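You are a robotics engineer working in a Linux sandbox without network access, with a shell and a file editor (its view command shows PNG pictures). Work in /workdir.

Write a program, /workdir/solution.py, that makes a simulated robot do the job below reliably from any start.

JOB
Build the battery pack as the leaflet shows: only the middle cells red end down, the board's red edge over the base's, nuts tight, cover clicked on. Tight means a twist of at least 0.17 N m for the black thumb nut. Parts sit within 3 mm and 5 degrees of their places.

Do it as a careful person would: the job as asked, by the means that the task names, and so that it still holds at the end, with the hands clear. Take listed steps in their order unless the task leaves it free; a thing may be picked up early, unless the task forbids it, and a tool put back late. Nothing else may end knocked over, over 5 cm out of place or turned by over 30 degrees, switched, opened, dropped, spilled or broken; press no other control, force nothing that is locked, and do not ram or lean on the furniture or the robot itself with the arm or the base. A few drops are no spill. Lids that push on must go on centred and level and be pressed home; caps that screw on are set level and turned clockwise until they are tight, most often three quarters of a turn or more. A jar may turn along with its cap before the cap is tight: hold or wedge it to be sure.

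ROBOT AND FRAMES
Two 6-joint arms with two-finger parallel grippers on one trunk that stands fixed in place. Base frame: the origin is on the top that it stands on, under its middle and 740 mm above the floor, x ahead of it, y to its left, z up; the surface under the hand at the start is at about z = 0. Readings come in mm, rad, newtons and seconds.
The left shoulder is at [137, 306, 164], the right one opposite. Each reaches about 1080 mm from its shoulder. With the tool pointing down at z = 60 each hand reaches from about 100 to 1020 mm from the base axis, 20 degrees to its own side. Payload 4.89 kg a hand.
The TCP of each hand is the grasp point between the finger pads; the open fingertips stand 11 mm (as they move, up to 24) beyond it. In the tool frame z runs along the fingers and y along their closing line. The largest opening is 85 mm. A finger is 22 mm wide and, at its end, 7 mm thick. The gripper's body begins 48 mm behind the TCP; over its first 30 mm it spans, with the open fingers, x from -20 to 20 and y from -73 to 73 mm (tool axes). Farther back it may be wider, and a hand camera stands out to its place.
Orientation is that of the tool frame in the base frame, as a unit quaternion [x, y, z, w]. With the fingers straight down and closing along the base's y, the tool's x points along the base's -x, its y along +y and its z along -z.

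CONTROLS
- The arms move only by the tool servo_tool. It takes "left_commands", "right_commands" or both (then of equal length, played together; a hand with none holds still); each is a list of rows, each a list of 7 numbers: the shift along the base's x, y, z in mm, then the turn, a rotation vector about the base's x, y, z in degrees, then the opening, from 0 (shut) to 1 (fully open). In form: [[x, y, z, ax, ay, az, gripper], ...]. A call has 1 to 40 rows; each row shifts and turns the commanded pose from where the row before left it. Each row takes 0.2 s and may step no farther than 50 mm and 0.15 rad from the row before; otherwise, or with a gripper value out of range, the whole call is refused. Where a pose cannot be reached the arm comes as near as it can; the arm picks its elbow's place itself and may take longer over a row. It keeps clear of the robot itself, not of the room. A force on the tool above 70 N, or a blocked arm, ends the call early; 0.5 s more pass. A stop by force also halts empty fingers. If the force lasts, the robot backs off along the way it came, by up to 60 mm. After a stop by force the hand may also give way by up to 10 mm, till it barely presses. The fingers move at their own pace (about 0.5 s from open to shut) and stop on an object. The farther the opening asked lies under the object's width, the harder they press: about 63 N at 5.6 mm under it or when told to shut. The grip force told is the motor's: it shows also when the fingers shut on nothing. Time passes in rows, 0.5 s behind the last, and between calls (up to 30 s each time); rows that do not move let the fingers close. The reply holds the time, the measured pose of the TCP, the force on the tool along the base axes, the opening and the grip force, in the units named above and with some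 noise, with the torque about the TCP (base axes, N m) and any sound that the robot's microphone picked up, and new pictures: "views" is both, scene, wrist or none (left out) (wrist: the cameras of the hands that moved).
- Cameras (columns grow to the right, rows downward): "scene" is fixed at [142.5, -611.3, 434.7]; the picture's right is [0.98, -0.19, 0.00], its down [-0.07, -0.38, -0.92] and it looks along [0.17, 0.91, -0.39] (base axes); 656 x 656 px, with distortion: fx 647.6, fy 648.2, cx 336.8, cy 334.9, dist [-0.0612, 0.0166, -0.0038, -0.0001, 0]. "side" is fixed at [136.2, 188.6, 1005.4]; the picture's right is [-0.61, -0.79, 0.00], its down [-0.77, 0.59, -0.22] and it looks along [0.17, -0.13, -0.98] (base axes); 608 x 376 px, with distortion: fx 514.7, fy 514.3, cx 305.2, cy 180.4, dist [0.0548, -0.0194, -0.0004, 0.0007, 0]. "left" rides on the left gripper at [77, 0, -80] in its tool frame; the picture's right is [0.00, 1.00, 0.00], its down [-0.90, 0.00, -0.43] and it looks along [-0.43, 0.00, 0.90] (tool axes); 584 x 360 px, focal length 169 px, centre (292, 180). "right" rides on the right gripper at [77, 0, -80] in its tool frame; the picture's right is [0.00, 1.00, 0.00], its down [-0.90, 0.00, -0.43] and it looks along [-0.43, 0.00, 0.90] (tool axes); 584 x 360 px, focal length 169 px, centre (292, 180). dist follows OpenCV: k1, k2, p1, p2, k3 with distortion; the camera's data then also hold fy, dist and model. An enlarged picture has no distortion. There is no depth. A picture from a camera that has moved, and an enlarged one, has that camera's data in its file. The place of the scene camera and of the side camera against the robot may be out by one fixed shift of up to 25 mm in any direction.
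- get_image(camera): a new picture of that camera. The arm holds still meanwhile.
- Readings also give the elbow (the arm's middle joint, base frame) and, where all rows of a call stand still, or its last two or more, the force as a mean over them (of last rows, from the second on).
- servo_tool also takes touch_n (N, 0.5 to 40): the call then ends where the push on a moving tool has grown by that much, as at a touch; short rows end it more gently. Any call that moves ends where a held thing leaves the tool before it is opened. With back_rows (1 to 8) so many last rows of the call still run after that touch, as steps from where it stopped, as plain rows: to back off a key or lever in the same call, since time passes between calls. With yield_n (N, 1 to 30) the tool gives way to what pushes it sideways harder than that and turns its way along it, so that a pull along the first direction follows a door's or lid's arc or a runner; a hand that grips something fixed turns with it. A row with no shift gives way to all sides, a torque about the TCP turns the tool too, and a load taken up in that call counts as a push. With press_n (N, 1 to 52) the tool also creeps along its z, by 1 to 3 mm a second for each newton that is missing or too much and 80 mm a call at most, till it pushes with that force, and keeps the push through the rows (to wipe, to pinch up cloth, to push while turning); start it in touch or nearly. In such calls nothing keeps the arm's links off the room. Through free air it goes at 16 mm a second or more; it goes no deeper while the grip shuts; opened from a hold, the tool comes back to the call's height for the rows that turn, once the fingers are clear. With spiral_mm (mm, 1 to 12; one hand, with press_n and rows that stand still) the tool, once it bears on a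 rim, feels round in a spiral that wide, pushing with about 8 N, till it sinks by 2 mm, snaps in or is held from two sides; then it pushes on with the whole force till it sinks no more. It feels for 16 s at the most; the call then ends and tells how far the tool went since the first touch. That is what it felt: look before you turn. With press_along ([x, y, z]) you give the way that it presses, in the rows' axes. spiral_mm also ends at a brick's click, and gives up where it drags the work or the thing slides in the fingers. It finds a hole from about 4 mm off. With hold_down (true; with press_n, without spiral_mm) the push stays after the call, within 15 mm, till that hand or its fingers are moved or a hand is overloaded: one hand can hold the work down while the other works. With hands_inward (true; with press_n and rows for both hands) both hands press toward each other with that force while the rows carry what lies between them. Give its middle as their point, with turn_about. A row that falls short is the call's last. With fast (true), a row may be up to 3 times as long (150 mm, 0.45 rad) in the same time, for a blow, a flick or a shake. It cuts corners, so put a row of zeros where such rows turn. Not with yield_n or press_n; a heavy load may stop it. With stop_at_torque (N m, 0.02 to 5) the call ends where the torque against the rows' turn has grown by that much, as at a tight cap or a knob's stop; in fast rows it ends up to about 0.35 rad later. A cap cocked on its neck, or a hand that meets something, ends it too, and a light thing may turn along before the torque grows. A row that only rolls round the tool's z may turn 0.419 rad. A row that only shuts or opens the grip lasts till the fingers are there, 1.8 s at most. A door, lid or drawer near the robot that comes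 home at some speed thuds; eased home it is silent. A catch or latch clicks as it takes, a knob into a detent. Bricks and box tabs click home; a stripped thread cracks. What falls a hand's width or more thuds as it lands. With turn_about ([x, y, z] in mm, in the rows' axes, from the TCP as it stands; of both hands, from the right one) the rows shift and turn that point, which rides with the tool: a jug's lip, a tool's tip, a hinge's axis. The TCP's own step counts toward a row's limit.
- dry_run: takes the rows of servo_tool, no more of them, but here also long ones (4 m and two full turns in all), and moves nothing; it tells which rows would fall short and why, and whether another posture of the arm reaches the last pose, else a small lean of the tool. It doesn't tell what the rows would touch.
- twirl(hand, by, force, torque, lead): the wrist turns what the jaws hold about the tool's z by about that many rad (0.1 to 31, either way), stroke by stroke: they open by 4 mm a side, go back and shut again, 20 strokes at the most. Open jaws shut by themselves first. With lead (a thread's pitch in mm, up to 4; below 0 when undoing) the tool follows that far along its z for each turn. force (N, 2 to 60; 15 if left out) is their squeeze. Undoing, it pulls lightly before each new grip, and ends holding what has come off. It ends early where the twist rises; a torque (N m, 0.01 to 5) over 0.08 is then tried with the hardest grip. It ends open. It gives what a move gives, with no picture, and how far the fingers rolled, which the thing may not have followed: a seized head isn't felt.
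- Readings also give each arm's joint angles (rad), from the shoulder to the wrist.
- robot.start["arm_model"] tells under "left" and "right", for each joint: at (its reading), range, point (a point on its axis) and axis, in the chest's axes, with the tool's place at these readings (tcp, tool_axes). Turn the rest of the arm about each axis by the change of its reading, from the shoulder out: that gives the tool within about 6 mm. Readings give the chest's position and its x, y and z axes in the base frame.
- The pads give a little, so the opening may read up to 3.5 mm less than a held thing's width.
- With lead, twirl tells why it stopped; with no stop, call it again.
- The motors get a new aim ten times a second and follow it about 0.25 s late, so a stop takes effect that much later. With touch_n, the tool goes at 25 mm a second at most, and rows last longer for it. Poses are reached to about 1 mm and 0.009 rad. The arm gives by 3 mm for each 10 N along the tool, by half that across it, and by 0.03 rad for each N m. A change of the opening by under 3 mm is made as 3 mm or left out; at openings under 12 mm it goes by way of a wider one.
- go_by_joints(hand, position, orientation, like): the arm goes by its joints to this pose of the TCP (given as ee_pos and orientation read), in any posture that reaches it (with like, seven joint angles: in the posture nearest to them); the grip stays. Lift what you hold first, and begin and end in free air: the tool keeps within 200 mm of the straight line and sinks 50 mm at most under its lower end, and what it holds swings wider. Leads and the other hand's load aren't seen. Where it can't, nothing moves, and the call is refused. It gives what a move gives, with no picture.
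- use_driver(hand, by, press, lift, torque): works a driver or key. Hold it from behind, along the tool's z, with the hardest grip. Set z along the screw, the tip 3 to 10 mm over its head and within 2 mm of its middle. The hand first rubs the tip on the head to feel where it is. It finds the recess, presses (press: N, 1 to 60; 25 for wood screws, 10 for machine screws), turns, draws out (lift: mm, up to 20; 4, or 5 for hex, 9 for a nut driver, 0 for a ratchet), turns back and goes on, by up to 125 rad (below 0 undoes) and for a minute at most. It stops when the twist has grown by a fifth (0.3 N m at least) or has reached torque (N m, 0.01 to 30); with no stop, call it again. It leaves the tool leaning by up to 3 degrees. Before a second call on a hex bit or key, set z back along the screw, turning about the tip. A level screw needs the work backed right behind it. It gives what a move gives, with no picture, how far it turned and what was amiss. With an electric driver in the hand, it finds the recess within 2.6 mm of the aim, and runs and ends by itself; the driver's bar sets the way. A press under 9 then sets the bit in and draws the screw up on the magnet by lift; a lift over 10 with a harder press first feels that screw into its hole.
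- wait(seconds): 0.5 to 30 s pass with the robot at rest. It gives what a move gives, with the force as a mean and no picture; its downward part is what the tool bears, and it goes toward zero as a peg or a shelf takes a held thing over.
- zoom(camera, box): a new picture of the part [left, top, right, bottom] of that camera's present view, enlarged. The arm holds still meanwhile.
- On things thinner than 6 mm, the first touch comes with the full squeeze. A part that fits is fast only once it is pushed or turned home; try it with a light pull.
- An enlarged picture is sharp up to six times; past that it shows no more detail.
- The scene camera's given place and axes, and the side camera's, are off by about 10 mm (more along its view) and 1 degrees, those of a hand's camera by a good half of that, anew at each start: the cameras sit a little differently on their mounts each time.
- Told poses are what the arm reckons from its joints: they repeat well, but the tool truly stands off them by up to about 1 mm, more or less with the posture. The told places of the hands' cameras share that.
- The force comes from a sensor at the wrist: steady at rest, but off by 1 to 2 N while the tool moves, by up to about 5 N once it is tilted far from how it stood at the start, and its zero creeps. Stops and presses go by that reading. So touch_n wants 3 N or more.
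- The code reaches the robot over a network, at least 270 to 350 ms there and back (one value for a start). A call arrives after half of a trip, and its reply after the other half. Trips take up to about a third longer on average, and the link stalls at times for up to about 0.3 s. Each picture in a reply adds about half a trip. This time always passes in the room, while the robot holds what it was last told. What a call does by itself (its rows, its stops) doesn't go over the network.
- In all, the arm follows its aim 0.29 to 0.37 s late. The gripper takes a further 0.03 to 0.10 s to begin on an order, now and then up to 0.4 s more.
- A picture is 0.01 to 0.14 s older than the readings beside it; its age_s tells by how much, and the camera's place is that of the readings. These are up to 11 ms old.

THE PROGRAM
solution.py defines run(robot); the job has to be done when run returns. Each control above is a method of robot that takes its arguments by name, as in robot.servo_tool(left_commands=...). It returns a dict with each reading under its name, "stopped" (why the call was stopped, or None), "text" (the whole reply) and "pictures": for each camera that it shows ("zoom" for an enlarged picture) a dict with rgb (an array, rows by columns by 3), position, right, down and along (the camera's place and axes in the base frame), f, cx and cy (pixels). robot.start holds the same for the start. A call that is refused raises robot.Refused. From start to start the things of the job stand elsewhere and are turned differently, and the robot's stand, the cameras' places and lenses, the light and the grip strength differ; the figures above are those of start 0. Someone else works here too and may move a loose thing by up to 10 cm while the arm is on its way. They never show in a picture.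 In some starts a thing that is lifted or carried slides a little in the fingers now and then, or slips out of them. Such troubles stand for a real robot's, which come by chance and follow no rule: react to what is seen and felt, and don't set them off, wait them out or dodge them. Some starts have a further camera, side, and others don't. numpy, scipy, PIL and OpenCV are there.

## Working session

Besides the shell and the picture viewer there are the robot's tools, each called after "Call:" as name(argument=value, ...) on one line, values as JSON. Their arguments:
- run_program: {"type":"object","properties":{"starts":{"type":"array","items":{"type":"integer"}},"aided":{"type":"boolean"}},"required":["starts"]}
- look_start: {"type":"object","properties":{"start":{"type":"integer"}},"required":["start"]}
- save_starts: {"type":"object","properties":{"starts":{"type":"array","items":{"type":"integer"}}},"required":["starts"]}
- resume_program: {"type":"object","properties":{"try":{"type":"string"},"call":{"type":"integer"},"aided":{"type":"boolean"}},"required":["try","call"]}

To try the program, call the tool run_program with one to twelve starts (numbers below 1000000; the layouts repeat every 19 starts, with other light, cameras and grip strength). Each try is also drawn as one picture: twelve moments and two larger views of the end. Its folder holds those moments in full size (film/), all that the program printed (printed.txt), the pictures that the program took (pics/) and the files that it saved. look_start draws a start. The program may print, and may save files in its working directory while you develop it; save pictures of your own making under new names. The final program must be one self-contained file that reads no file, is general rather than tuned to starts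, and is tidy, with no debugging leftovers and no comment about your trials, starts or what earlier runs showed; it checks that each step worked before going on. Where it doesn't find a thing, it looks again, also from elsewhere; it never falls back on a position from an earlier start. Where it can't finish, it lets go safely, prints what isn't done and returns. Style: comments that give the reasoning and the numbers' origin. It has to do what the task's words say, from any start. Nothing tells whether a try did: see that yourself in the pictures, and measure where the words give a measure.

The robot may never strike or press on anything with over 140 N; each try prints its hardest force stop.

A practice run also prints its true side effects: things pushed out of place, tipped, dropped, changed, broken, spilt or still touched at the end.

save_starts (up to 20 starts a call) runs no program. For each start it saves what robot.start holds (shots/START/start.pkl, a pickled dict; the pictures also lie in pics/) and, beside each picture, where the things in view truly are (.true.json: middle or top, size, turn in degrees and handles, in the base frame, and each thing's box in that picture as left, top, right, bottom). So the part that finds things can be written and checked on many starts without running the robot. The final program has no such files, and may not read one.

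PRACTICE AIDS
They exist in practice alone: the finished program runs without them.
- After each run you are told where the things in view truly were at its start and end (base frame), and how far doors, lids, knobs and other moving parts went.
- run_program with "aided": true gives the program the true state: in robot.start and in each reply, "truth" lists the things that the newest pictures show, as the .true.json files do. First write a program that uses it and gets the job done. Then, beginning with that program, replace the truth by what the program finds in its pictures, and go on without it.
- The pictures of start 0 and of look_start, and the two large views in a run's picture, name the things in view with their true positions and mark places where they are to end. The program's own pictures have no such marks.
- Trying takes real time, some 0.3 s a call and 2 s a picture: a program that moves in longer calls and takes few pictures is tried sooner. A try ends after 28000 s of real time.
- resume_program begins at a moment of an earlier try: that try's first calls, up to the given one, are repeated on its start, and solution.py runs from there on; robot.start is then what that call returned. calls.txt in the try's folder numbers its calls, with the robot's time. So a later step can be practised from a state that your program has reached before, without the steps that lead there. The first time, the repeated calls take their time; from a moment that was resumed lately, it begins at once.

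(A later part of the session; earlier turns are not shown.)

```bash
cd /workdir && cat src/f_parts.py; sed -n '/^def locate/,$p' src/g_find.py
```

```text
# ---------------------------------------------------------------------------------------
# The parts. Each one's frame has its origin in the middle of the face that it is seated
# on, z up and x toward the pack's red end.
# ---------------------------------------------------------------------------------------

CELL_PLACES = [(x, y) for x in (-24, 0, 24) for y in (-17.5, 17.5)]
STUDS = (-47, 47)
STUD_TOP = 89


def base_shape():
    shape = Shape(3)
    shape.box((-69, 69), (-38, 38), (0, 6), "black", 1).box((-61.2, 61.2), (-31.2, 31.2), (6, 13), "black", 1)
    for x in (-24, 0, 24):
        shape.patch((x - 5.1, x + 5.1), (-24.1, 24.1), (13.3, 13.3), Z, None)
    shape.patch((52.8, 58.9), (-27.1, 27.1), (13.3, 13.3), Z, "red")
    shape.patch((62.8, 68.8), (-33.3, 33.3), (6.3, 6.3), Z, "red")
    for x in STUDS:
        shape.cylinder(2.4, (13, STUD_TOP - 3), None, x, rims=())
    return shape


def stud_shape():
    """The last 6 mm of a stud, which end in a short cone."""
    return Shape(0.6, is_round=True).cylinder(2.55, (-6, -1.8), "grey", rims=(1,)).disc(1.5, 0, 0, 0, None)


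def holder_shape():
    # The holes' rims show at the foot of their chamfers, 1.1 mm under the faces.
    shape = Shape(3).box((-58, 58), (-29, 29), (0, 18), "white", slack=1.3)
    for z, up in ((16.9, 1), (1.1, -1)):
        for x, y in CELL_PLACES:
            shape.disc(9.35, x, y, z, None, up)
        for x in STUDS:
            shape.disc(2.8, x, 0, z, None, up)
    return shape


def cell_shape():
    shape = Shape(2, is_round=True).cylinder(9, (0, 56.5), "teal", rims=(-1,), rounding=0.8)
    shape.cylinder(9, (56.5, 65), "red", rims=(1,), rounding=0.8)
    outward = shape.circle(9, 2)
    shape.add_edges(9 * outward + 56.5 * Z, np.cross(Z, outward), outward, outward)
    return shape.disc(8.5, 0, 0, 65, "red").disc(4.1, 0, 0, 65, None).disc(8.45, 0, 0, 0, None, -1).disc(7.3, 0, 0, 0, None, -1)


def spacer_shape():
    shape = Shape(1.5, is_round=True).cylinder(7.5, (0, 29), "blue")
    return shape.disc(2.95, 0, 0, 29, None).disc(2.95, 0, 0, 0, None, -1)


def board_shape():
    shape = Shape(2.5).box((-58, 58), (-29, 29), (0, 1.6), "green")
    shape.patch((53, 58), (-27.2, 27.2), (1.7, 1.7), Z, "red")
    for x in STUDS:
        shape.disc(3.3, x, 0, 1.6, None)
    for x, y in itertools.product((-24, 0, 24), (-22, 22)):
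        shape.disc(3, x, y, 1.7, None).patch((x + 8, x + 14), (y - 1.6, y + 1.6), (1.7, 1.7), Z, None)
    shape.box((-27, -5), (-11, 11), (1.6, 13), "white").box((5, 27), (-11, 11), (1.6, 13), "black")
    for y in MODULE_PINS:
        shape.disc(1.3, -16, y, 13, None)
    for y in FUSE_BLADES:
        shape.patch((14.15, 17.85), (y - 4, y + 4), (13, 13), Z, None)
    return shape


def nut_shape():
    shape = Shape(1.5, is_round=True).cylinder(6, (0, 7), "black", rims=(-1,)).cylinder(12.5, (7, 16), "black")
    return shape.disc(2.8, 0, 0, 16, None).disc(2.8, 0, 0, 0, None, -1)


MODULE_PINS, FUSE_BLADES, PIN_LENGTH = (6, -1.5, -6), (-4.7, 4.7), 7


def module_shape():
    shape = Shape(1.2).box((-7, 7), (-13, 13), (0, 14), "purple", 0.8)
    # Only a white mark and the middle pin tell its ends apart, so that pin counts threefold.
    for y in MODULE_PINS + 2 * MODULE_PINS[1:2]:
        shape.cylinder(0.8, (-PIN_LENGTH, 0), None, 0, y, rims=())
    return shape.patch((-5.9, 5.9), (-11.5, -7.5), (14.15, 14.15), Z, "grey")


def fuse_shape():
    shape = Shape(1).box((-2.75, 2.75), (-9.5, 9.5), (0, 13), "yellow", 0.6)
    for y in FUSE_BLADES:
        shape.box((-0.4, 0.4), (y - 2.6, y + 2.6), (-PIN_LENGTH, 0), None)
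    return shape


def cover_shape():
    shape = Shape(4).box((-65, 65), (-35, 35), (0, 111), "orange", 3)
    shape.box((-34, 34), (-7, 7), (111, 131), "grey", 3)
    for side in (-1, 1):
        shape.patch((-42, 42), (side * 35.1, side * 35.1), (41, 80), side * Y, "grey")
    return shape


class Kind:
    """A sort of part.

    paints: the colours by which it is first picked out. rests: the turns from upright in
    which it is laid out, and falls: those in which it may lie after a fall. symmetry: how
    many turns about its z look alike, 0 for a round part. props: the heights and tilts
    (degrees) at which it may be borne, and play: how far off these it may be."""

    def __init__(self, name, shape, paints, rests, falls, symmetry, props=((0, 0),), play=(0.7, 0.7)):
        self.name, self.shape, self.paints, self.symmetry = name, shape, paints, symmetry
        self.props, self.play, self.usual = props, play, len(rests)
        self.skin = np.vstack([solid.skin(4) for solid in shape.solids])
        self.middle = (self.skin.min(axis=0) + self.skin.max(axis=0)) / 2
        self.radius = norm(self.skin - self.middle, axis=1).max()
        painted = shape.spots[np.isin(shape.colours, paints), 0]
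        self.blot = (painted.min(axis=0) + painted.max(axis=0)) / 2 * [symmetry > 0, symmetry > 0, 1]
        self.blot_width = np.sqrt(np.ptp(painted[:, :2], axis=0).prod())
        self.rests = []      # poses on the bench, with the blot of paint over the origin
        for rotvec in rests + falls:
            T = turn(rotvec) @ shift(*-self.blot)
            self.rests.append(shift(z=-apply(T, self.skin)[:, 2].min()) @ T)

    def rest_number(self, T):
        """Which of the rests a pose is nearest to: by the part's axis that points up."""
        ups = np.array([rest[2, :3] for rest in self.rests])
        return int(np.argmax(ups @ T[2, :3]) if self.symmetry == 1 else np.argmin(abs(ups[:, 2] - T[2, 2])))

    def rested(self, T):
        """The pose with its height and tilt made exactly those of the nearest rest."""
        if self.play[0] > 1:
            return T
        rest, middle = self.rests[self.rest_number(T)], apply(T, self.middle)
        up = rest[2, :3] if self.symmetry or rest[2, 2] ** 2 > 0.5 else unit(T[2, :3] * [1, 1, 0])
        up = up if up @ T[2, :3] > 0 else -up      # a symmetric part may lie on either side
        heights = apply(rest, self.middle)[2] + np.array(self.props)[:, 0]
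        middle[2] = heights[np.argmin(abs(heights - middle[2]))]
        return placed(swing(T[:3, :3] @ up, Z) @ T, middle) @ shift(*-self.middle)

    def lookalikes(self, T):
        """The pose with the part's ends swapped, if only paint or small pins tell them apart."""
        if self is CELL:
            return [T @ shift(z=2 * self.middle[2]) @ turn(Y * pi)]
        return [T @ turn(Z * pi)] if self in (BOARD, MODULE) else []

    def spun_like(self, T, other):
        """Of the poses that look just as T does, the one nearest to another."""
        if not self.symmetry:
            return placed(swing(other[:3, 2], T[:3, 2]) @ other, T[:3, 3])
        spins = [T @ turn(Z * 2 * pi * i / self.symmetry) for i in range(self.symmetry)]
        return min(spins, key=lambda spin: angle_between(spin, other))

    def yaws(self, rest, count):
        """Turns about the vertical, 1/count of a round apart, without those that look alike."""
        repeats = (self.symmetry or count) if abs(rest[2, 2]) > 0.9 else 1
        return np.arange(max(1, count // repeats)) * 2 * pi / count


UPRIGHT, OVER, LYING = 0 * X, pi * X, pi / 2 * Y
BASE = Kind("base", base_shape(), ["red"], [UPRIGHT], [], 1)
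STUD = Kind("stud", stud_shape(), ["grey"], [UPRIGHT], [], 0)
HOLDER = Kind("holder", holder_shape(), ["white"], [UPRIGHT], [], 2)
# Cells stand on the bench or 6 mm higher in their rack; the board may lean on its cradle.
CELL = Kind("cell", cell_shape(), ["teal", "red"], [UPRIGHT, OVER], [LYING], 0, [(0, 0), (6, 0)])
SPACER = Kind("spacer", spacer_shape(), ["blue"], [UPRIGHT], [LYING], 0)
BOARD = Kind("board", board_shape(), ["green"], [UPRIGHT], [], 1, [(0, 0), (14, 0), (11, 10), (11, -10)], (6, 8))
NUT = Kind("nut", nut_shape(), ["black"], [UPRIGHT], [OVER], 0)
MODULE = Kind("module", module_shape(), ["purple"], [LYING, -LYING], [OVER], 1)
FUSE = Kind("fuse", fuse_shape(), ["yellow"], [LYING], [], 2)
COVER = Kind("cover", cover_shape(), ["orange"], [UPRIGHT, pi / 2 * X], [], 2)
PLUGS = MODULE, FUSE
NEEDED = {COVER: 1, BOARD: 1, HOLDER: 2, CELL: 6, BASE: 1, SPACER: 2, MODULE: 1, FUSE: 1, NUT: 2}


class Part:
    """One real part and where it is thought to be."""

    def __init__(self, kind, pose):
        self.kind, self.pose = kind, pose

    @property
    def middle(self):
        return apply(self.pose, self.kind.middle)

    @property
    def skin(self):
        return apply(self.pose, self.kind.skin)

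    @property
    def solids(self):
        return [solid.moved(self.pose) for solid in self.kind.shape.solids]

    def distance(self, points):
        return np.min([solid.distance(points) for solid in self.solids], axis=0)

    def overlaps(self, other):
        distance = norm(self.middle - other.middle)
        if distance > self.kind.radius + other.kind.radius:
            return False
        return distance < 12 or min(self.distance(other.skin).min(), other.distance(self.skin).min()) < -3


def locate(pictures, kind, place, others=()):
    """The pose near a point that explains the pictures best, and its merit: the shares of
    edges met and of paint found, and half the share of views that agree (2.5 at most)."""
    pictures, agreement = best_views(pictures, kind, place)
    reach = np.clip(kind.radius / 15, 1.5, 4)
    reaches, best = (reach, 0.6 * reach, 0.3 * reach, 0.5), (0, None, None)

    def judged(T, share, guess):
        fallen = kind.rest_number(T) >= kind.usual      # that needs clear evidence
        return share + paint_support(pictures, kind, T[None])[0] + agreement / 2 - 0.15 * fallen, T, guess
    for guess in guesses_by_paint(pictures, kind, place) if pictures else []:
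        result = fit(pictures, kind.shape, resting_prior(kind, guess), reaches, [*others, *hiding(kind, guess)])
        best = max(best, judged(*result, guess), key=lambda result: result[0])
    merit, T, guess = best
    if merit > 1.1:
        # A long part can settle with only its long edges in place, so it is also slid about.
        others, steps = [*others, *hiding(kind, guess)], np.linspace(-0.3, 0.3, 41) * kind.radius
        offsets = lattice(steps, steps, [0])
        slide = offsets[sum(edge_support(picture, kind.shape, T, offsets, others) for picture in pictures).argmax()]
        starts = [T, shift(*slide) @ T] if norm(slide) > reach else [T]
        results = [shaken_fit(pictures, kind.shape, resting_prior(kind, guess), reaches,
                              [reach, reach, 0, 0, 0, 0.07], 8, others, start) for start in starts]
        merit, T, _ = max((judged(*result, guess) for result in results), key=lambda result: result[0])
    return merit, T


def find(pictures, kind, count, known, caution=0.0):
    """Up to so many parts of a kind that are none of the known parts, the surest first.

    Dark corners can pass for nuts, bright wood for the fuse and paper for holders, so these
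    need more merit than the rest. caution: how much more than usual is asked."""
    least = {NUT: 2.0, FUSE: 1.8, HOLDER: 1.75}.get(kind, 1.55) + caution
    places, found, parts = paint_places(pictures, kind), {}, []
    for part in known:
        places = places[part.distance(places) > 2]
    for number, place in enumerate(places[:2 * count + 14]):
        if number > count + 1 and sum(found[part] > least + 0.25 for part in parts) >= count:
            break
        near = [part.solids[0] for part in known if norm(part.middle - place) < 200]
        merit, T = locate(pictures, kind, place, near)
        if merit > least:
            found[Part(kind, kind.rested(T))], parts = merit, []
            for part in sorted(found, key=found.get, reverse=True):
                if not any(part.overlaps(other) for other in [*known, *parts]):
                    parts.append(part)
    return parts[:count]


def recognise(picture, kind, pose, others):
    """Finds a part near its supposed pose in one close picture. Gives the shares of its
    edges and of its paint that are seen, and its pose."""
    def judged(guess, favour, reach):
        T, share = close_fit(picture, kind, guess, [15, 15, 0.7], [0.3, 0.3, 15], reach, others)
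        paint = paint_seen(picture, kind.shape, T, others)
        return share + paint + favour, share, paint, T

    def fallen(T):
        return kind.rest_number(T) >= kind.usual
    guesses, results = [pose, *kind.lookalikes(pose)], []
    if kind in PLUGS:      # from afar their pins hardly show
        guesses += guesses_by_paint([picture], kind, apply(pose, kind.blot))
    for number, guess in enumerate(guesses):
        # Whether a part has fallen over is hard to tell from one side alone.
        favour = 0.04 * (number == 0) - 0.25 * (fallen(guess) != fallen(pose))
        results.append(judged(kind.rested(guess), favour, np.clip(kind.radius / 15, 1.5, 3)))
        if number < 2 and max(result[0] for result in results) < 1.95 and results[-1][1] < 0.9:
            results.append(judged(scanned(picture, kind, kind.rested(guess), others), favour, 0.2 + kind.radius / 50))
    return max(results, key=lambda result: result[0])[1:]


# ---------------------------------------------------------------------------------------
# Everything else on the bench, as a cloud of points
# ---------------------------------------------------------------------------------------

def edge_heights(pictures, heights, step):
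    """For each pixel of each picture, the number of the height at which the pictures' edges
    agree best when they are laid on a level plane, and how well they agree there."""
    levels = [np.log(picture.smooth + 25) for picture in pictures]
    best = np.zeros((len(pictures), *PICTURE_SIZE[::-1]), np.float32)
    layer = np.zeros(best.shape, np.uint8)
    grid = tuple((BENCH_SIZE / step).astype(int))
    for number, z in enumerate(heights):
        total, views = np.zeros((*grid, 6), np.float32), np.zeros(grid, np.float32)
        for picture, level in zip(pictures, levels):
            laid = on_grid(picture, level, z, step, np.nan)
            left, top, width, height = cv2.boundingRect(np.uint8(np.isfinite(laid[..., 0])))
            if min(width, height) > 3:
                window = np.s_[top:top + height, left:left + width]
                slopes = np.dstack([cv2.Sobel(laid[window], -1, *order, scale=1 / 8) for order in ((1, 0), (0, 1))])
                strength = np.sqrt(np.einsum("ijk,ijk->ij", slopes, slopes) + 0.06 ** 2)
                total[window] += np.nan_to_num(slopes / strength[..., None])
                views[window] += np.isfinite(strength)
        agreement = np.sqrt(np.einsum("ijk,ijk->ij", total, total)) / (views + 2) * np.float32(1 - z / 2000)
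        for i, picture in enumerate(pictures):
            seen = cv2.warpPerspective(agreement, picture.from_plane(z, BENCH_CORNER, step), tuple(PICTURE_SIZE))
            layer[i][seen > best[i]] = number
            best[i] = np.maximum(best[i], seen)
    return layer, best


def strange_edges(picture, parts):
    """The picture's edge pixels that belong to none of the known parts."""
    edges = cv2.Canny(cv2.GaussianBlur(picture.rgb, (0, 0), 1), 25, 50, L2gradient=True)
    for solid in (solid for part in parts for solid in part.solids):
        hull = cv2.convexHull(np.int32(np.clip(picture.project(solid.skin(12)), -3000, 3000)))
        cv2.fillConvexPoly(edges, hull, 0)
        cv2.polylines(edges, [hull], True, 0, 7)
    return edges > 0


def relief(pictures, parts, step=2.0):
    """Points on the edges of whatever else stands on the bench.

    A point counts if four pictures put an edge there, and their cameras don't stand in one
    line: an edge that runs along such a line would fit at any height."""
    heights = np.r_[np.arange(0, 60, 3.0), np.arange(60, 200, 4.0)]
    layer, agreement = edge_heights(pictures, heights, step)
    eyes = np.array([picture.camera[:3, 3] for picture in pictures])
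    voters = np.zeros((len(heights), *(BENCH_SIZE / step).astype(int)), np.uint64)      # a bit for each picture
    cells, points = [], []
    for i, (picture, eye) in enumerate(zip(pictures, eyes)):
        v, u = np.nonzero(strange_edges(picture, parts) & (agreement[i] > 0.45))
        rays = apply(picture.camera, np.c_[(np.c_[u, v] - picture.centre) / picture.f, np.ones(len(u))]) - eye
        points.append(eye + rays * ((heights[layer[i][v, u]] - eye[2]) / rays[:, 2])[:, None])
        place = np.round((points[-1][:, :2] - BENCH_CORNER) / step).astype(int)
        cells.append(np.c_[layer[i][v, u], place])
        for offset in lattice([-1, 0, 1], [0, 1], [0, 1]).astype(int):
            voters[tuple(np.clip(cells[-1] + offset, 0, np.array(voters.shape) - 1).T)] |= np.uint64(1 << i)
    bits = voters[tuple(np.clip(np.vstack(cells), 0, np.array(voters.shape) - 1).T)]
    groups, group_of = np.unique(bits, return_inverse=True)
    members = (groups[:, None] >> np.arange(len(pictures), dtype=np.uint64)) & np.uint64(1) > 0
    sound = np.array([row.sum() >= 4 and np.linalg.eigvalsh(np.cov(eyes[row, :2].T))[0] > 30 ** 2 for row in members])
    points = np.vstack(points)[sound[group_of]]
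    points = np.unique(np.round(points[points[:, 2] > 5] / 3), axis=0) * 3
    for part in parts:
        points = points[part.distance(points) > 4]
    points = points[KDTree(points).query_ball_point(points, 8, return_length=True) >= 6]
    # Shadows' edges and chance agreements make small clusters that belong to nothing.
    tree = KDTree(points)
    _, cluster = connected_components(tree.sparse_distance_matrix(tree, 15, output_type="coo_matrix"))
    return points[np.bincount(cluster)[cluster] > 25]
```

```bash
cd /workdir && cat exp/devrun.py /tmp/sh.sh /tmp/lg.sh; bash /tmp/sh.sh 040_start3 s13 70 | cut -c1-170
```

```text
# ---- development wrapper
import pickle, io, os, json, time, traceback
CFG = json.load(open('/workdir/cfg.json'))
LOG = open('log.txt', 'w'); NOTE = open('notes.txt', 'w')
np.set_printoptions(precision=2, suppress=True, linewidth=200)
class Spy:
    def __init__(s, robot): s.r = robot; s.n = 0; s.start = robot.start; s.Refused = robot.Refused; s.t = 0; s.pic = 0
    def __getattr__(s, name):
        f = getattr(s.r, name)
        def call(**k):
            s.n += 1
            a = {x: (f'{len(v)} rows sum {np.array(v)[:, :6].sum(0)} g{v[-1][6]*85:.1f}' if x.endswith('commands') else v) for x, v in k.items() if x != 'views'}
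            try: r = f(**k)
            except s.Refused as e: print(s.n, name, a, 'REFUSED', e, file=LOG, flush=True); raise
            s.t = r.get('time_s', s.t)
            side = k.get('hand') or ('left' if 'left_commands' in k else 'right')
            keep = [l for l in r['text'].split('\n') if not l.startswith(('left_', 'right_', 'chest', 'time_s')) and 'joints allow' not in l or l.startswith(tuple(side + x for x in ('_ee_pos', '_wrist_f', '_moment', '_grip_w')))]
            print(s.n, f'{s.t:.0f}s w{time.time() - T00:.0f}', name, a, '=>', ' | '.join(keep) if name != 'zoom' else '', file=LOG, flush=True)
            return r
        return call
SPY = None; T00 = time.time()
def note(*a):
    if len(a) >= 6 and isinstance(a[4], np.ndarray) and a[4].shape == (4, 4):
        A, B = a[4], a[5]; R = a[8][:3, :3] if len(a) > 8 else np.eye(3)
        s = f'{a[0]} {a[1]} {a[2]:.2f} {a[3]:.2f} at {B[:3,3].round(1)} d {(B[:3,3]-A[:3,3])@R} r {np.degrees(rotvec_of(B@inv(A)))@R}'
        if len(a) > 6:
            p = a[6]; im = p.rgb[..., ::-1].copy(); m = EdgeMatch(p, a[7].shape, B, 0.5)
            for u, f, o in zip(p.project(apply(B, m.local)), m.found, m.offsets):
                cv2.circle(im, tuple(int(v) for v in u * 8), 8, (0, 255, 0) if f and abs(o) < 1.2 else (255, 0, 255), -1, cv2.LINE_AA, 3)
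            name = f'n{SPY.n:04d}_{a[0].replace(" ","")}_{a[7].name}'
            cv2.imwrite(name + '.jpg', im)
            if CFG.get('keep'): pickle.dump(dict(rgb=p.rgb, f=p.f, centre=p.centre, told=p.told, tool=p.tool, err=p.arm.camera_error, cast=p.arm.cast, width=p.arm.width, before=A, after=B), open(name + '.pkl', 'wb'))
    else:
        s = ' '.join(f'{x:.2f}' if isinstance(x, float) else (' | '.join(l for l in x.split('\n') if not l.startswith(('left_', 'right_', 'chest', 'time_s')) and 'joints allow' not in l) if isinstance(x, str) else str(x)) for x in a)
    print(SPY.n, f'{SPY.t:.0f}s w{time.time() - T00:.0f}', s, file=NOTE, flush=True)
def singles():
    d = {'kind' + k.name: k for k in NEEDED}; d.update({f'step{i}': s for i, s in enumerate(STEPS)})
    d.update({k: v for k, v in globals().items() if isinstance(v, type) and v.__module__ == Arm.__module__})
    d['robot'] = SPY
    return d
def save(b, name):
    ids = {id(v): k for k, v in singles().items()}
    class P(pickle.Pickler):
        def persistent_id(s, o): return ids.get(id(o))
    P(open(name + '.ckpt', 'wb')).dump((SPY.n, b)); print(SPY.n, 'CHECKPOINT', name, file=NOTE, flush=True)
def restore(path):
    d = singles()
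    class U(pickle.Unpickler):
        def persistent_load(s, k): return d[k]
    SPY.n, b = U(open(path, 'rb')).load(); return b
def run(robot):
    global SPY
    SPY = Spy(robot); t0 = time.time()
    try:
        if CFG.get('resume'):
            b = restore(CFG['resume']); b.__dict__.setdefault('tight', []); b.__dict__.setdefault('landed_early', False); b.bench.__dict__.setdefault('blocked', []); [(a.__dict__.setdefault('clicked', False), a.__dict__.setdefault('cast', 0)) for a in b.arms]; b.pack.kind = pack_kind(b.done); exec(CFG.get('fix', ''), dict(globals(), b=b)); r = SPY.wait(seconds=0.5)
            if CFG.get('call'): SPY.n = CFG['call'] + 1; [a.read(r) for a in b.arms]
            assert all(norm(a.pose[:3, 3] - r[a.side + '_ee_pos']) < 2 for a in b.arms), 'checkpoint does not match'
        else: b = Builder(SPY); b.persist(b.take_stock); note('stock', [(p.kind.name, p.middle.round().tolist()) for p in b.bench.parts]); save(b, 'stock'); b.persist(b.place_base); save(b, 's00')
        if CFG.get('exec'): exec(open(CFG['exec']).read(), dict(globals(), b=b)); return
        for step in STEPS[len(b.done):CFG.get('until', 99)]:
            b.persist(b.attempt, step); save(b, f's{len(b.done):02d}')
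        if len(b.done) == len(STEPS): b.withdraw(); print('BUILT')
    except Exception: print(traceback.format_exc()[-700:])
    finally: print('calls', SPY.n, 'sim', round(SPY.t), 'wall', round(time.time() - t0))
# usage: sh.sh run fromCheckpoint [lines]
f=/workdir/runs/$1/notes.txt; n=$(grep -n "CHECKPOINT $2" $f | cut -d: -f1); tail -n +$n $f | sed -E 's/ [0-9]+s w[0-9]+//; s/ \| head pan.*//; s/head pan.*//; s/  +/ /g' | cut -c1-140 | head -${3:-60}
# usage: lg.sh run from to
awk -v a=$2 -v b=$3 '$1>=a && $1<=b' /workdir/runs/$1/log.txt | grep -v -E " (zoom|dry_run) " | sed -E "s/ [0-9]+s w[0-9]+ servo_tool//; s/ \| head pan.*//; s/(right|left)_(commands|ee_pos|wrist_force|moment|grip_width)'?: //g; s/  +/ /g; s/; the commanded pose is now the measured one//; s/\(the readings are from after the stop\)//; s/'//g" | cut -c1-${4:-250}
727 CHECKPOINT s13
731 chosen module right 0 45 46 9.90 [0. 0. 0.] 36 5.70
734 sight module 0.98 1.00 at [ 111.3 -127.6 7. ] d [ 0.06 -0.19 -0.01] r [ 0.09 -0.02 0.36]
739 sight module 0.37 0.00 at [ 117.2 -118.7 7. ] d [5.89 8.88 0.01] r [-0.05 0.01 24.71]
739 TROUBLE the module is not where it was
756 found module 0.00 0.00 at [118.1 -29.4 7. ] d [ 6.72 98.23 0.01] r [-0.09 0.02 2.52]
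765 chosen module right 1 108 46 7.30 [0. 0. 0.] 36 6.50
767 sight module 1.00 1.00 at [118.6 -29.3 7. ] d [ 0.49 0.04 -0.02] r [-0.09 0.09 0.88]
770 sight module 1.00 1.00 at [118.5 -29.2 6.9] d [-0.06 0.11 -0.04] r [ 0.04 0.11 -0.01]
773 gripped module 25.90 0.00 at [-8.5 -0.3 20.4] d [-0.28 -0.32 0.16] r [-0.03 0.01 -0.38]
778 in hand module0.80 0.80 1.00 at [156.9 219.9 62. ] d [-0.41 0.23 -0.26] r [ 0.07 -0. 0.03]
785 sight module 0.94 1.00 at [157.4 220.1 7. ] d [-0.62 -0.18 -0.17] r [-0.02 -0.05 -0.11]
794 chosen module right 1 90 46 11.50 [0. 0. 0.] 36 6.50
796 sight module 0.90 0.96 at [157.8 220.1 7. ] d [ 0.36 -0.08 0.03] r [ 0.32 -0.29 0.5 ]
799 sight module 0.99 0.98 at [157.5 220.2 7. ] d [-0.28 0.18 0.01] r [-0.19 0.22 0.05]
802 gripped module 25.90 0.00 at [-7. 0.2 19.7] d [-0.01 0.17 0.1 ] r [ 0.1 0.17 -0.08]
807 in hand module0.86 0.86 0.96 at [227.6 209.9 61.6] d [-0.16 0.31 -0.04] r [ 0.06 -1.57 0.35]
814 sight module 0.94 1.00 at [227.2 210.3 7. ] d [-0.04 -0.33 -0.04] r [-0.2 -0.15 0.38]
824 chosen module right 0 55 46 11.50 [0. 0. 0.] 36 5.40
826 sight module 0.85 1.00 at [227. 211.3 7. ] d [-0.26 0.99 -0.03] r [ 0.1 0.14 -0.34]
830 sight module 0.88 1.00 at [226.8 210. 7.1] d [-0.21 -1.27 0.04] r [0.07 0.03 0.28]
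837 gripped module 25.90 0.00 at [ 0.2 0.5 27.5] d [-0.39 0.52 0.8 ] r [-0.02 -0.33 -0.3 ]
842 sight pack 0.78 0.89 at [220.2 24. 0.2] d [-0.04 1.17 -0.11] r [ 0.6 -0.33 -0.22]
842 on pack board 0.90 0.83 at [219.7 23.5 79.2] d [-0.12 0.08 0.07] r [-0.33 0.04 0.02]
845 in hand module0.78 0.89 0.58 at [232.7 18.3 123.5] d [-0.81 -0.01 0.99] r [-0.04 9.4 0.11]
854 press 28 stops so far: 1, the hardest at 70 N
856 in hand module0.79 0.79 0.06 at [234.3 17.6 98.2] d [ 0.14 -0.11 0.1 ] r [-0.02 0.06 0.03]
856 plug 0 6.04 -0.10 5.91 [-2.6 -1.1 -5.5]
863 press 28 stops so far: 1, the hardest at 70 N
865 in hand module0.86 0.86 0.04 at [233.1 17.6 97.9] d [-0.01 -0. -0.01] r [ 0.02 0.05 -0.01]
865 plug 0.80 8.47 2.80 5.60 [-2.5 -0.9 -5.3]
868 sight pack 0.60 0.72 at [218.2 23. 0.4] d [-1.99 -0.94 0.26] r [-0.45 0.38 -0.33]
868 on pack module 0.78 0.87 at [233.2 17.2 94.3] d [0. 0.02 1.84] r [ 1.09 -0.4 0.94]
874 on top 5.22
875 press 50 heard: snap | stops so far: 1, the hardest at 70 N
876 pressed -0.78
878 sight pack 0.68 0.74 at [219.9 22.5 0.2] d [ 1.72 -0.5 -0.23] r [ 0.09 -0.16 0.31]
878 on pack module 0.93 1.00 at [234.8 16.6 91.9] d [ 0.06 -0.02 -0.34] r [-0.27 -0.2 -0.13]
878 CHECKPOINT s14
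885 chosen fuse right 0 35 31 5.80 [0. 0. 0.] 29 1.40
887 sight fuse 0.92 1.00 at [ 316.9 -240.5 2.8] d [-1.53 0.25 0.01] r [-0.16 0.05 -1.08]
890 sight fuse 0.94 0.73 at [ 317.2 -240.3 2.8] d [ 0.3 0.18 -0. ] r [ 0.01 -0. -0.08]
893 gripped fuse 18.70 0.00 at [-4.2 -0.2 30.8] d [-0.26 -0.21 -0.36] r [ 0.12 -0.37 -0.22]
898 sight pack 0.79 0.80 at [220.5 22.8 0.5] d [0.55 0.22 0.24] r [-0.02 -0.18 -0.26]
898 on pack board 0.88 0.62 at [220. 22.8 79.6] d [-0.08 0.07 0.14] r [-0.05 -0.05 0.04]
901 in hand fuse0.77 0.77 0.78 at [205.9 28.9 134.1] d [ 0.03 -0.28 0.03] r [ 0.06 -0.04 -0.19]
905 press 28 stops so far: 1, the hardest at 70 N
907 in hand fuse0.70 0.70 0.49 at [204.3 29.3 98.6] d [-1.09 -0.17 -0.85] r [ 0.03 0.36 -0.07]
907 plug 0 7.34 1.00 6.07 [-0.8 -0.8 -5.4]
917 press 28 stops so far: 1, the hardest at 70 N
919 in hand fuse0.68 0.68 0.29 at [206. 28.3 105.3] d [0.44 0.21 0.27] r [-0.1 1.67 0.1 ]
919 plug 0.80 13.98 0.40 12.75 [-2.8 0.8 -1.7]
928 TROUBLE the right arm did not get through: stopped in row 3 (right hand): the force on the tool passed its limit at 72 N (the readings a
936 in hand fuse0.72 0.85 0.98 at [142.9 220.1 48.8] d [-6.12 0.37 6.87] r [-0.17 -1.39 0.14]
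943 sight fuse 0.91 0.84 at [145. 220.4 2.8] d [1.63 0.46 6.11] r [0.27 0.28 0.17]
950 chosen fuse right 0 35 39 8.70 [0. 0. 0.] 29 1.40
952 sight fuse 0.90 0.94 at [144.9 220.2 2.7] d [-0.06 -0.22 -0.01] r [ 0.02 0.01 -0.01]
955 sight fuse 0.88 0.98 at [144.8 220.2 2.8] d [-0.12 0.03 0.01] r [ 0.05 -0.01 -0.21]
958 gripped fuse 18.70 0.00 at [-4.2 -0.1 31.2] d [-0.28 -0.08 0.06] r [-0.27 0.21 0.18]
963 sight pack 0.34 0.44 at [217.5 26. 0.1] d [-3.02 3.24 -0.4 ] r [-0.07 0.14 -1.09]
966 sight pack 0.38 0.49 at [196.1 34.5 -0.7] d [-24.36 11.73 -1.2 ] r [-0.63 0.79 -0.23]
966 TROUBLE the pack is not where it was
974 in hand fuse0.72 0.87 0.62 at [141.4 220.9 47.9] d [-6.17 0.18 7.28] r [ 0.15 -6.35 -0.09]
977 TROUBLE something is in the way under the fuse
985 in hand fuse0.92 0.92 0.83 at [260.1 151.2 48.5] d [ 0.14 -0.01 0.1 ] r [ 0.17 -0.42 -0.14]
992 sight fuse 0.93 1.00 at [258.8 157.8 2.8] d [-0.89 4.22 5.6 ] r [-0.05 0.3 -0.48]
```

```bash
cd /workdir && bash /tmp/lg.sh 040_start3 850 866 230; echo; bash /tmp/lg.sh 040_start3 902 930 230
```

```text
850 {3 rows sum [-0.51 0.43 -2.08 -0.13 -0.26 -0.33] g17.0} => [258.0, 8.7, 116.5] | [-2.2, -0.9, 0.0] | [-0.04, -0.08, -0.28] | 25.9 | stops so far: 1, the hardest at 70 N
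851 {3 rows sum [ 0.59 -0.47 3.82 0.44 0.25 0.2 ] g17.0} => [258.7, 7.9, 120.0] | [-2.2, -1.1, -0.2] | [-0.01, -0.06, -0.31] | 25.9 | stops so far: 1, the hardest at 70 N
852 {3 rows sum [ 0. 0. -5.68 0. 0. 0. ] g17.0} => [258.6, 7.8, 114.1] | [-2.5, -1.4, 0.0] | [0.0, -0.1, -0.34] | 25.9 | stops so far: 1, the hardest at 70 N
853 {14 rows sum [ 0. 0. -9. 0. 0. 0.] g17.0, touch_n: 5} => [258.7, 8.0, 110.5] | [-2.6, -1.1, 0.2] | [-0.02, -0.19, -0.36] | 25.9 | stops so far: 1, the hardest at 70 N | stopped in row 8 (right hand): the force on the tool chan
854 {8 rows sum [0. 0. 0. 0. 0. 0.] g17.0, press_n: 28, press_along: [0, 0, -1]} => [259.2, 7.7, 108.2] | [-6.0, -2.6, 25.6] | [0.14, 0.46, -0.35] | 25.9 | stops so far: 1, the hardest at 70 N
855 {5 rows sum [ 0. 0. 9.94 0. -0. 0. ] g17.0} => [258.3, 8.0, 110.6] | [-2.6, -1.1, -5.5] | [-0.11, -0.33, -0.31] | 25.9 | stops so far: 1, the hardest at 70 N
857 {3 rows sum [-0.46 0.4 13.86 0. 0.54 -0.01] g17.0} => [258.5, 8.4, 125.7] | [-2.3, -1.3, -6.3] | [-0.07, -0.27, -0.35] | 25.9 | stops so far: 1, the hardest at 70 N
858 {3 rows sum [-0.66 -0. -3.24 0.05 -0.24 -0.15] g17.0} => [257.3, 8.5, 122.3] | [-2.3, -1.2, -6.2] | [-0.12, -0.3, -0.31] | 25.9 | stops so far: 1, the hardest at 70 N
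859 {3 rows sum [ 0.54 -0.1 -1.84 -0.13 -0.37 -0.18] g17.0} => [258.4, 8.6, 120.2] | [-2.4, -1.1, -6.0] | [-0.12, -0.33, -0.31] | 25.9 | stops so far: 1, the hardest at 70 N
860 {3 rows sum [-0.56 -0.2 -1.74 0. 0.03 -0.08] g17.0} => [257.8, 8.0, 118.8] | [-2.6, -1.2, -6.0] | [-0.11, -0.35, -0.35] | 25.9 | stops so far: 1, the hardest at 70 N
861 {3 rows sum [ 0. 0. -4.34 -0. 0. -0. ] g17.0} => [257.7, 7.5, 114.5] | [-1.7, -1.5, -4.7] | [-0.09, -0.24, -0.31] | 25.9 | stops so far: 1, the hardest at 70 N
862 {14 rows sum [ 0. 0. -9. 0. -0. 0.] g17.0, touch_n: 5} => [258.2, 7.5, 112.9] | [-2.3, -1.2, -5.2] | [-0.08, -0.25, -0.34] | 25.9 | stops so far: 1, the hardest at 70 N | stopped in row 6 (right hand): the force on the tool ch
863 {8 rows sum [0. 0. 0. 0. 0. 0.] g17.0, press_n: 28, press_along: [0, 0, -1]} => [258.0, 7.4, 108.3] | [-4.9, -2.5, 20.0] | [0.13, 0.35, -0.26] | 25.9 | stops so far: 1, the hardest at 70 N
864 {4 rows sum [0. 0. 7.7 0. 0. 0. ] g17.0} => [257.1, 7.9, 110.1] | [-2.5, -0.9, -5.3] | [-0.12, -0.29, -0.28] | 25.9 | stops so far: 1, the hardest at 70 N
866 {1 rows sum [0. 0. 0. 0. 0. 0.] g36.0} => [257.1, 7.9, 110.2] | [-2.5, -1.4, 0.3] | [-0.04, -0.14, -0.36] | 35.5 | stops so far: 1, the hardest at 70 N

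902 {4 rows sum [ -0.81 -0.11 -21.59 -0.2 0.01 0. ] g10.0} => [224.0, 20.8, 135.7] | [-1.5, -0.9, -0.1] | [0.07, -0.13, -0.14] | 18.7 | stops so far: 1, the hardest at 70 N
903 {3 rows sum [ 0. 0. -10.09 0. 0. -0. ] g10.0} => [224.0, 20.8, 125.1] | [-1.4, -0.8, 0.2] | [0.03, -0.15, -0.14] | 18.7 | stops so far: 1, the hardest at 70 N
904 {14 rows sum [ 0. 0. -9. 0. 0. -0.] g10.0, touch_n: 5} => [224.4, 21.1, 121.5] | [-1.0, -0.4, -0.5] | [0.04, -0.15, -0.15] | 18.7 | stops so far: 1, the hardest at 70 N | stopped in row 8 (right hand): the force on the tool ch
905 {8 rows sum [0. 0. 0. 0. 0. 0.] g10.0, press_n: 28, press_along: [0, 0, -1]} => [224.5, 20.9, 119.3] | [-7.2, -4.6, 29.1] | [0.0, 0.2, -0.06] | 18.7 | stops so far: 1, the hardest at 70 N
906 {5 rows sum [ 0. 0. 11.34 -0. 0. 0. ] g10.0} => [223.7, 21.3, 120.5] | [-0.8, -0.8, -5.4] | [-0.01, -0.25, -0.11] | 18.7 | stops so far: 1, the hardest at 70 N
908 {3 rows sum [ 0.29 -0.57 13.66 0.37 0.64 -0.17] g10.0} => [224.4, 20.5, 136.3] | [-1.7, -0.9, -6.5] | [0.03, -0.22, -0.21] | 18.7 | stops so far: 1, the hardest at 70 N
909 {3 rows sum [-0.41 0.23 -4.14 -0.21 0.12 -0.14] g10.0} => [223.5, 20.5, 132.3] | [-3.7, -1.0, -2.0] | [0.09, -0.08, -0.16] | 18.7 | stops so far: 1, the hardest at 70 N
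910 {3 rows sum [ 0.49 0.23 -2.14 -0.06 -0.42 0.27] g10.0} => [223.3, 20.7, 131.8] | [-6.4, -1.5, 1.6] | [0.07, 0.14, -0.14] | 18.7 | stops so far: 1, the hardest at 70 N
911 {3 rows sum [ 0.69 0.03 -3.64 -0.16 -0.37 -0.07] g10.0} => [223.4, 20.9, 128.6] | [-9.1, -0.4, 5.6] | [0.16, 0.17, -0.07] | 18.7 | stops so far: 1, the hardest at 70 N
912 {3 rows sum [ 0.59 -0.17 -2.44 -0.05 -0.17 0.16] g10.0} => [223.7, 21.3, 128.2] | [-11.8, -1.4, 10.2] | [0.12, 0.27, -0.1] | 18.7 | stops so far: 1, the hardest at 70 N
913 {3 rows sum [ 0.29 -0.57 1.96 0.14 -0.17 -0.39] g10.0} => [224.8, 20.8, 128.3] | [-8.1, 0.7, 5.0] | [0.09, 0.1, -0.15] | 18.7 | stops so far: 1, the hardest at 70 N
914 {3 rows sum [-0.81 -0.07 -0.14 -0.28 0.14 0. ] g10.0} => [224.5, 20.8, 128.0] | [-6.5, 0.9, 3.3] | [0.16, 0.01, -0.16] | 18.7 | stops so far: 1, the hardest at 70 N
915 {3 rows sum [ 0. 0. -3.84 -0. 0. -0. ] g10.0} => [224.1, 21.2, 127.3] | [-10.7, 0.9, 14.5] | [0.11, 0.0, -0.16] | 18.7 | stops so far: 1, the hardest at 70 N
916 {14 rows sum [ 0. 0. -9. -0. 0. -0.] g10.0, touch_n: 5} => [224.7, 20.4, 128.0] | [-2.0, 0.3, -2.9] | [0.08, -0.2, -0.15] | 18.7 | stops so far: 1, the hardest at 70 N | stopped in row 4 (right hand): the force on the tool cha
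917 {8 rows sum [0. 0. 0. 0. 0. 0.] g10.0, press_n: 28, press_along: [0, 0, -1]} => [224.2, 21.0, 127.0] | [-12.7, 1.7, 22.7] | [0.14, -0.05, -0.17] | 18.7 | stops so far: 1, the hardest at 70 N
918 {5 rows sum [ 0. 0. 8.78 -0. 0. -0. ] g10.0} => [225.3, 20.3, 127.6] | [-2.8, 0.8, -1.7] | [0.12, -0.13, -0.2] | 18.7 | stops so far: 1, the hardest at 70 N
920 {3 rows sum [ 0.64 -0.16 6.42 0.98 2.01 0.25] g10.0} => [225.8, 19.4, 133.9] | [-1.6, -0.9, -6.2] | [0.02, -0.32, -0.15] | 18.7 | stops so far: 1, the hardest at 70 N
921 {3 rows sum [ 0.14 0.74 -1.88 0.28 0.3 0.25] g10.0} => [225.3, 20.0, 132.9] | [-4.4, -1.6, -1.4] | [0.03, -0.12, -0.2] | 18.7 | stops so far: 1, the hardest at 70 N
922 {3 rows sum [ 0.64 0.14 -2.88 -0.19 -0.42 -0.38] g10.0} => [225.0, 20.9, 131.7] | [-8.1, -1.1, 5.0] | [0.04, 0.16, -0.1] | 18.7 | stops so far: 1, the hardest at 70 N
923 {3 rows sum [ 0.94 -0.76 -3.68 -0.29 -0.58 0.15] g10.0} => [225.5, 20.6, 130.9] | [-11.8, -1.7, 13.5] | [0.16, 0.36, -0.11] | 18.7 | stops so far: 1, the hardest at 70 N
924 {3 rows sum [ 0.44 -0.46 -4.88 -0.2 -0.45 -0.01] g10.0} => [225.8, 20.6, 130.6] | [-16.1, 0.3, 28.1] | [0.1, 0.56, -0.18] | 18.7 | stops so far: 1, the hardest at 70 N
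925 {3 rows sum [ 0.14 -0.46 -0.58 -0.23 -0.23 0.15] g10.0} => [225.6, 20.8, 130.3] | [-16.2, 3.1, 30.4] | [0.24, 0.5, -0.24] | 18.7 | stops so far: 1, the hardest at 70 N
926 {3 rows sum [ 0.34 -0.66 -2.28 -0.06 0.26 -0.01] g10.0} => [226.5, 20.6, 130.4] | [-18.7, 2.2, 38.0] | [0.25, 0.44, -0.09] | 18.7 | stops so far: 1, the hardest at 70 N
927 {3 rows sum [-0.56 -0.46 -4.38 -0.01 0.14 -0.15] g10.0} => [226.6, 20.6, 130.1] | [-20.0, 4.0, 50.0] | [0.21, 0.23, -0.15] | 18.7 | stops so far: 1, the hardest at 70 N
928 {3 rows sum [ 0. 0. -6.08 0. 0. -0. ] g10.0} => [226.6, 20.8, 130.3] | [-1.9, -1.2, -0.5] | [0.0, -0.36, -0.18] | 18.7 | stops so far: 2, the hardest at 72 N | stopped in row 3 (right hand): the force on the tool passed its li
929 {3 rows sum [ 0. 0. 3. 0. -0. -0.] g10.0, touch_n: 15} => [226.1, 20.4, 132.2] | [-0.9, -1.0, -5.7] | [-0.04, -0.25, -0.18] | 18.7 | stops so far: 2, the hardest at 72 N
930 {16 rows sum [ 0. 0. 67.8 -0. -0. 0. ] g10.0, touch_n: 15} => [226.2, 21.2, 199.6] | [-1.4, -0.9, -0.2] | [0.06, -0.14, -0.17] | 18.7 | stops so far: 2, the hardest at 72 N
```

```bash
cd /workdir && for r in 040_start4 040_start5 040_start6; do echo == $r; grep -E " (plug|chosen (module|fuse)|pressed|on top|TROUBLE)" runs/$r/notes.txt | sed -E 's/ [0-9]+s w[0-9]+//; s/  +/ /g' | cut -c1-110 | tail -42; done
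```

```text
== 040_start4
794 chosen module left 0 55 46 11.50 [0. 0. 0.] 36 5.40
809 TROUBLE the left arm did not get through: stopped in row 5 (left hand): the held thing left the tool; the 
830 chosen module left 0 45 46 11.50 [0. 0. 0.] 36 5.70
842 TROUBLE the left arm did not get through: stopped in row 4 (left hand): the held thing left the tool; the 
868 chosen module left 1 90 46 6.80 [0. 0. 0.] 36 6.50
892 chosen module left 0 55 46 11.40 [0. 0. 0.] 36 5.40
908 chosen module right 0 55 46 11.40 [0. 0. 0.] 36 5.40
914 chosen module right 0 55 46 11.40 [0. 0. 0.] 36 5.40
941 plug 0 7.82 3.20 4.16 [-0.8 2.5 0.1]
951 on top 2.92
953 pressed -1.48
971 chosen fuse right 1 108 39 11.30 [0. 0. 0.] 29 6.50
995 chosen fuse right 0 55 39 11.50 [0. 0. 0.] 29 2.10
1018 plug 0 8.27 -0.20 8.50 [ 1.2 2.1 -0.7]
1025 plug 0.80 8.35 -0.10 8.56 [ 0.2 2.3 -1.9]
1035 plug -0.80 7.57 -1.40 9.17 [0.1 2.5 0.1]
1041 plug 1.60 7.91 -0.10 7.92 [ 0.2 2. -1.7]
1049 plug -1.60 7.68 0.20 7.51 [0.3 3.1 1.3]
1062 plug 0 7.32 -0.10 7.65 [ 1.9 2.6 -0.6]
1074 plug 0.80 7.48 -0.20 7.78 [0.7 2.1 0.9]
1081 plug -0.80 7.10 -1.00 8.25 [0.1 2.4 0.5]
1088 plug 1.60 7.32 -0.10 7.46 [1. 1.9 1.1]
1095 plug -1.60 7.04 -0.20 7.15 [0.6 2.1 0.6]
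1096 TROUBLE the fuse does not go in
1115 chosen fuse right 0 45 39 11.50 [0. 0. 0.] 29 3.30
1140 plug 0 5.73 0.80 4.29 [ 1.3 2.6 -1.6]
1149 plug 0.80 7.29 -4.00 10.50 [ 0.8 1.5 -0.5]
1160 plug -0.80 7.22 -0.10 7.28 [1.2 2.3 0.2]
1167 plug 1.60 7.40 -0.10 7.59 [1.1 2. 0.6]
1176 plug -1.60 7.35 -0.10 7.32 [0.5 2.3 0.5]
1193 plug 0 5.76 0.30 5.35 [ 1.3 1.9 -2.1]
1200 plug 0.80 5.78 0.80 4.82 [ 1.9 -0.7 -1.8]
1207 plug -0.80 6.75 -0.70 7.35 [1.4 2. 0.4]
1216 plug 1.60 6.94 -0.80 7.71 [0.8 1.3 0.3]
1227 plug -1.60 7.17 -0.90 7.97 [0.5 2. 0.7]
1228 TROUBLE the fuse does not go in
1247 chosen fuse right 0 45 39 11.50 [0. 0. 0.] 29 3.30
1279 plug 0 6.06 3.00 2.34 [ 0.8 2.2 -2.4]
1287 on top 2.39
1289 pressed -1.11
1332 on top 0.84
1334 pressed 0.64
== 040_start5
832 chosen module right 1 90 46 11.50 [0. 0. 0.] 36 6.50
861 chosen module left 0 45 33 3.30 [0. 0. 0.] 36 5.70
885 plug 0 7.37 4.10 1.12 [-1.5 -1.6 -4.9]
893 on top -0.68
895 pressed -1.38
901 chosen fuse left 0 45 39 7.70 [0. 0. 0.] 29 3.30
925 plug 0 10.61 2.30 3.85 [ 1.3 1.4 -7.1]
933 on top 2.07
935 pressed -1.03
981 on top 0.59
983 pressed 0.39
== 040_start6
268 TROUBLE no way to the pack
874 chosen module right 1 90 38 6.00 [0. 0. 0.] 36 6.50
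907 chosen module left 1 45 46 11.10 [0. 0. 0.] 36 6.50
934 chosen module left 0 35 46 3.60 [0. 0. 0.] 36 5.70
937 TROUBLE the left arm did not get through: stopped in row 4 (left hand): the arm was blocked; the commanded
946 chosen module left 0 35 46 3.60 [0. 0. 0.] 36 5.70
970 plug 0 4.55 2.90 1.97 [-2.4 -0.8 1.2]
973 TROUBLE the module is not on the pack
990 TROUBLE the module is out of reach as it seems to lie
1115 chosen module right 1 90 46 4.30 [0. 0. 0.] 36 6.50
1117 TROUBLE the module is not where it was
1134 TROUBLE the module is out of reach as it seems to lie
1258 TROUBLE the module is out of reach as it seems to lie
```

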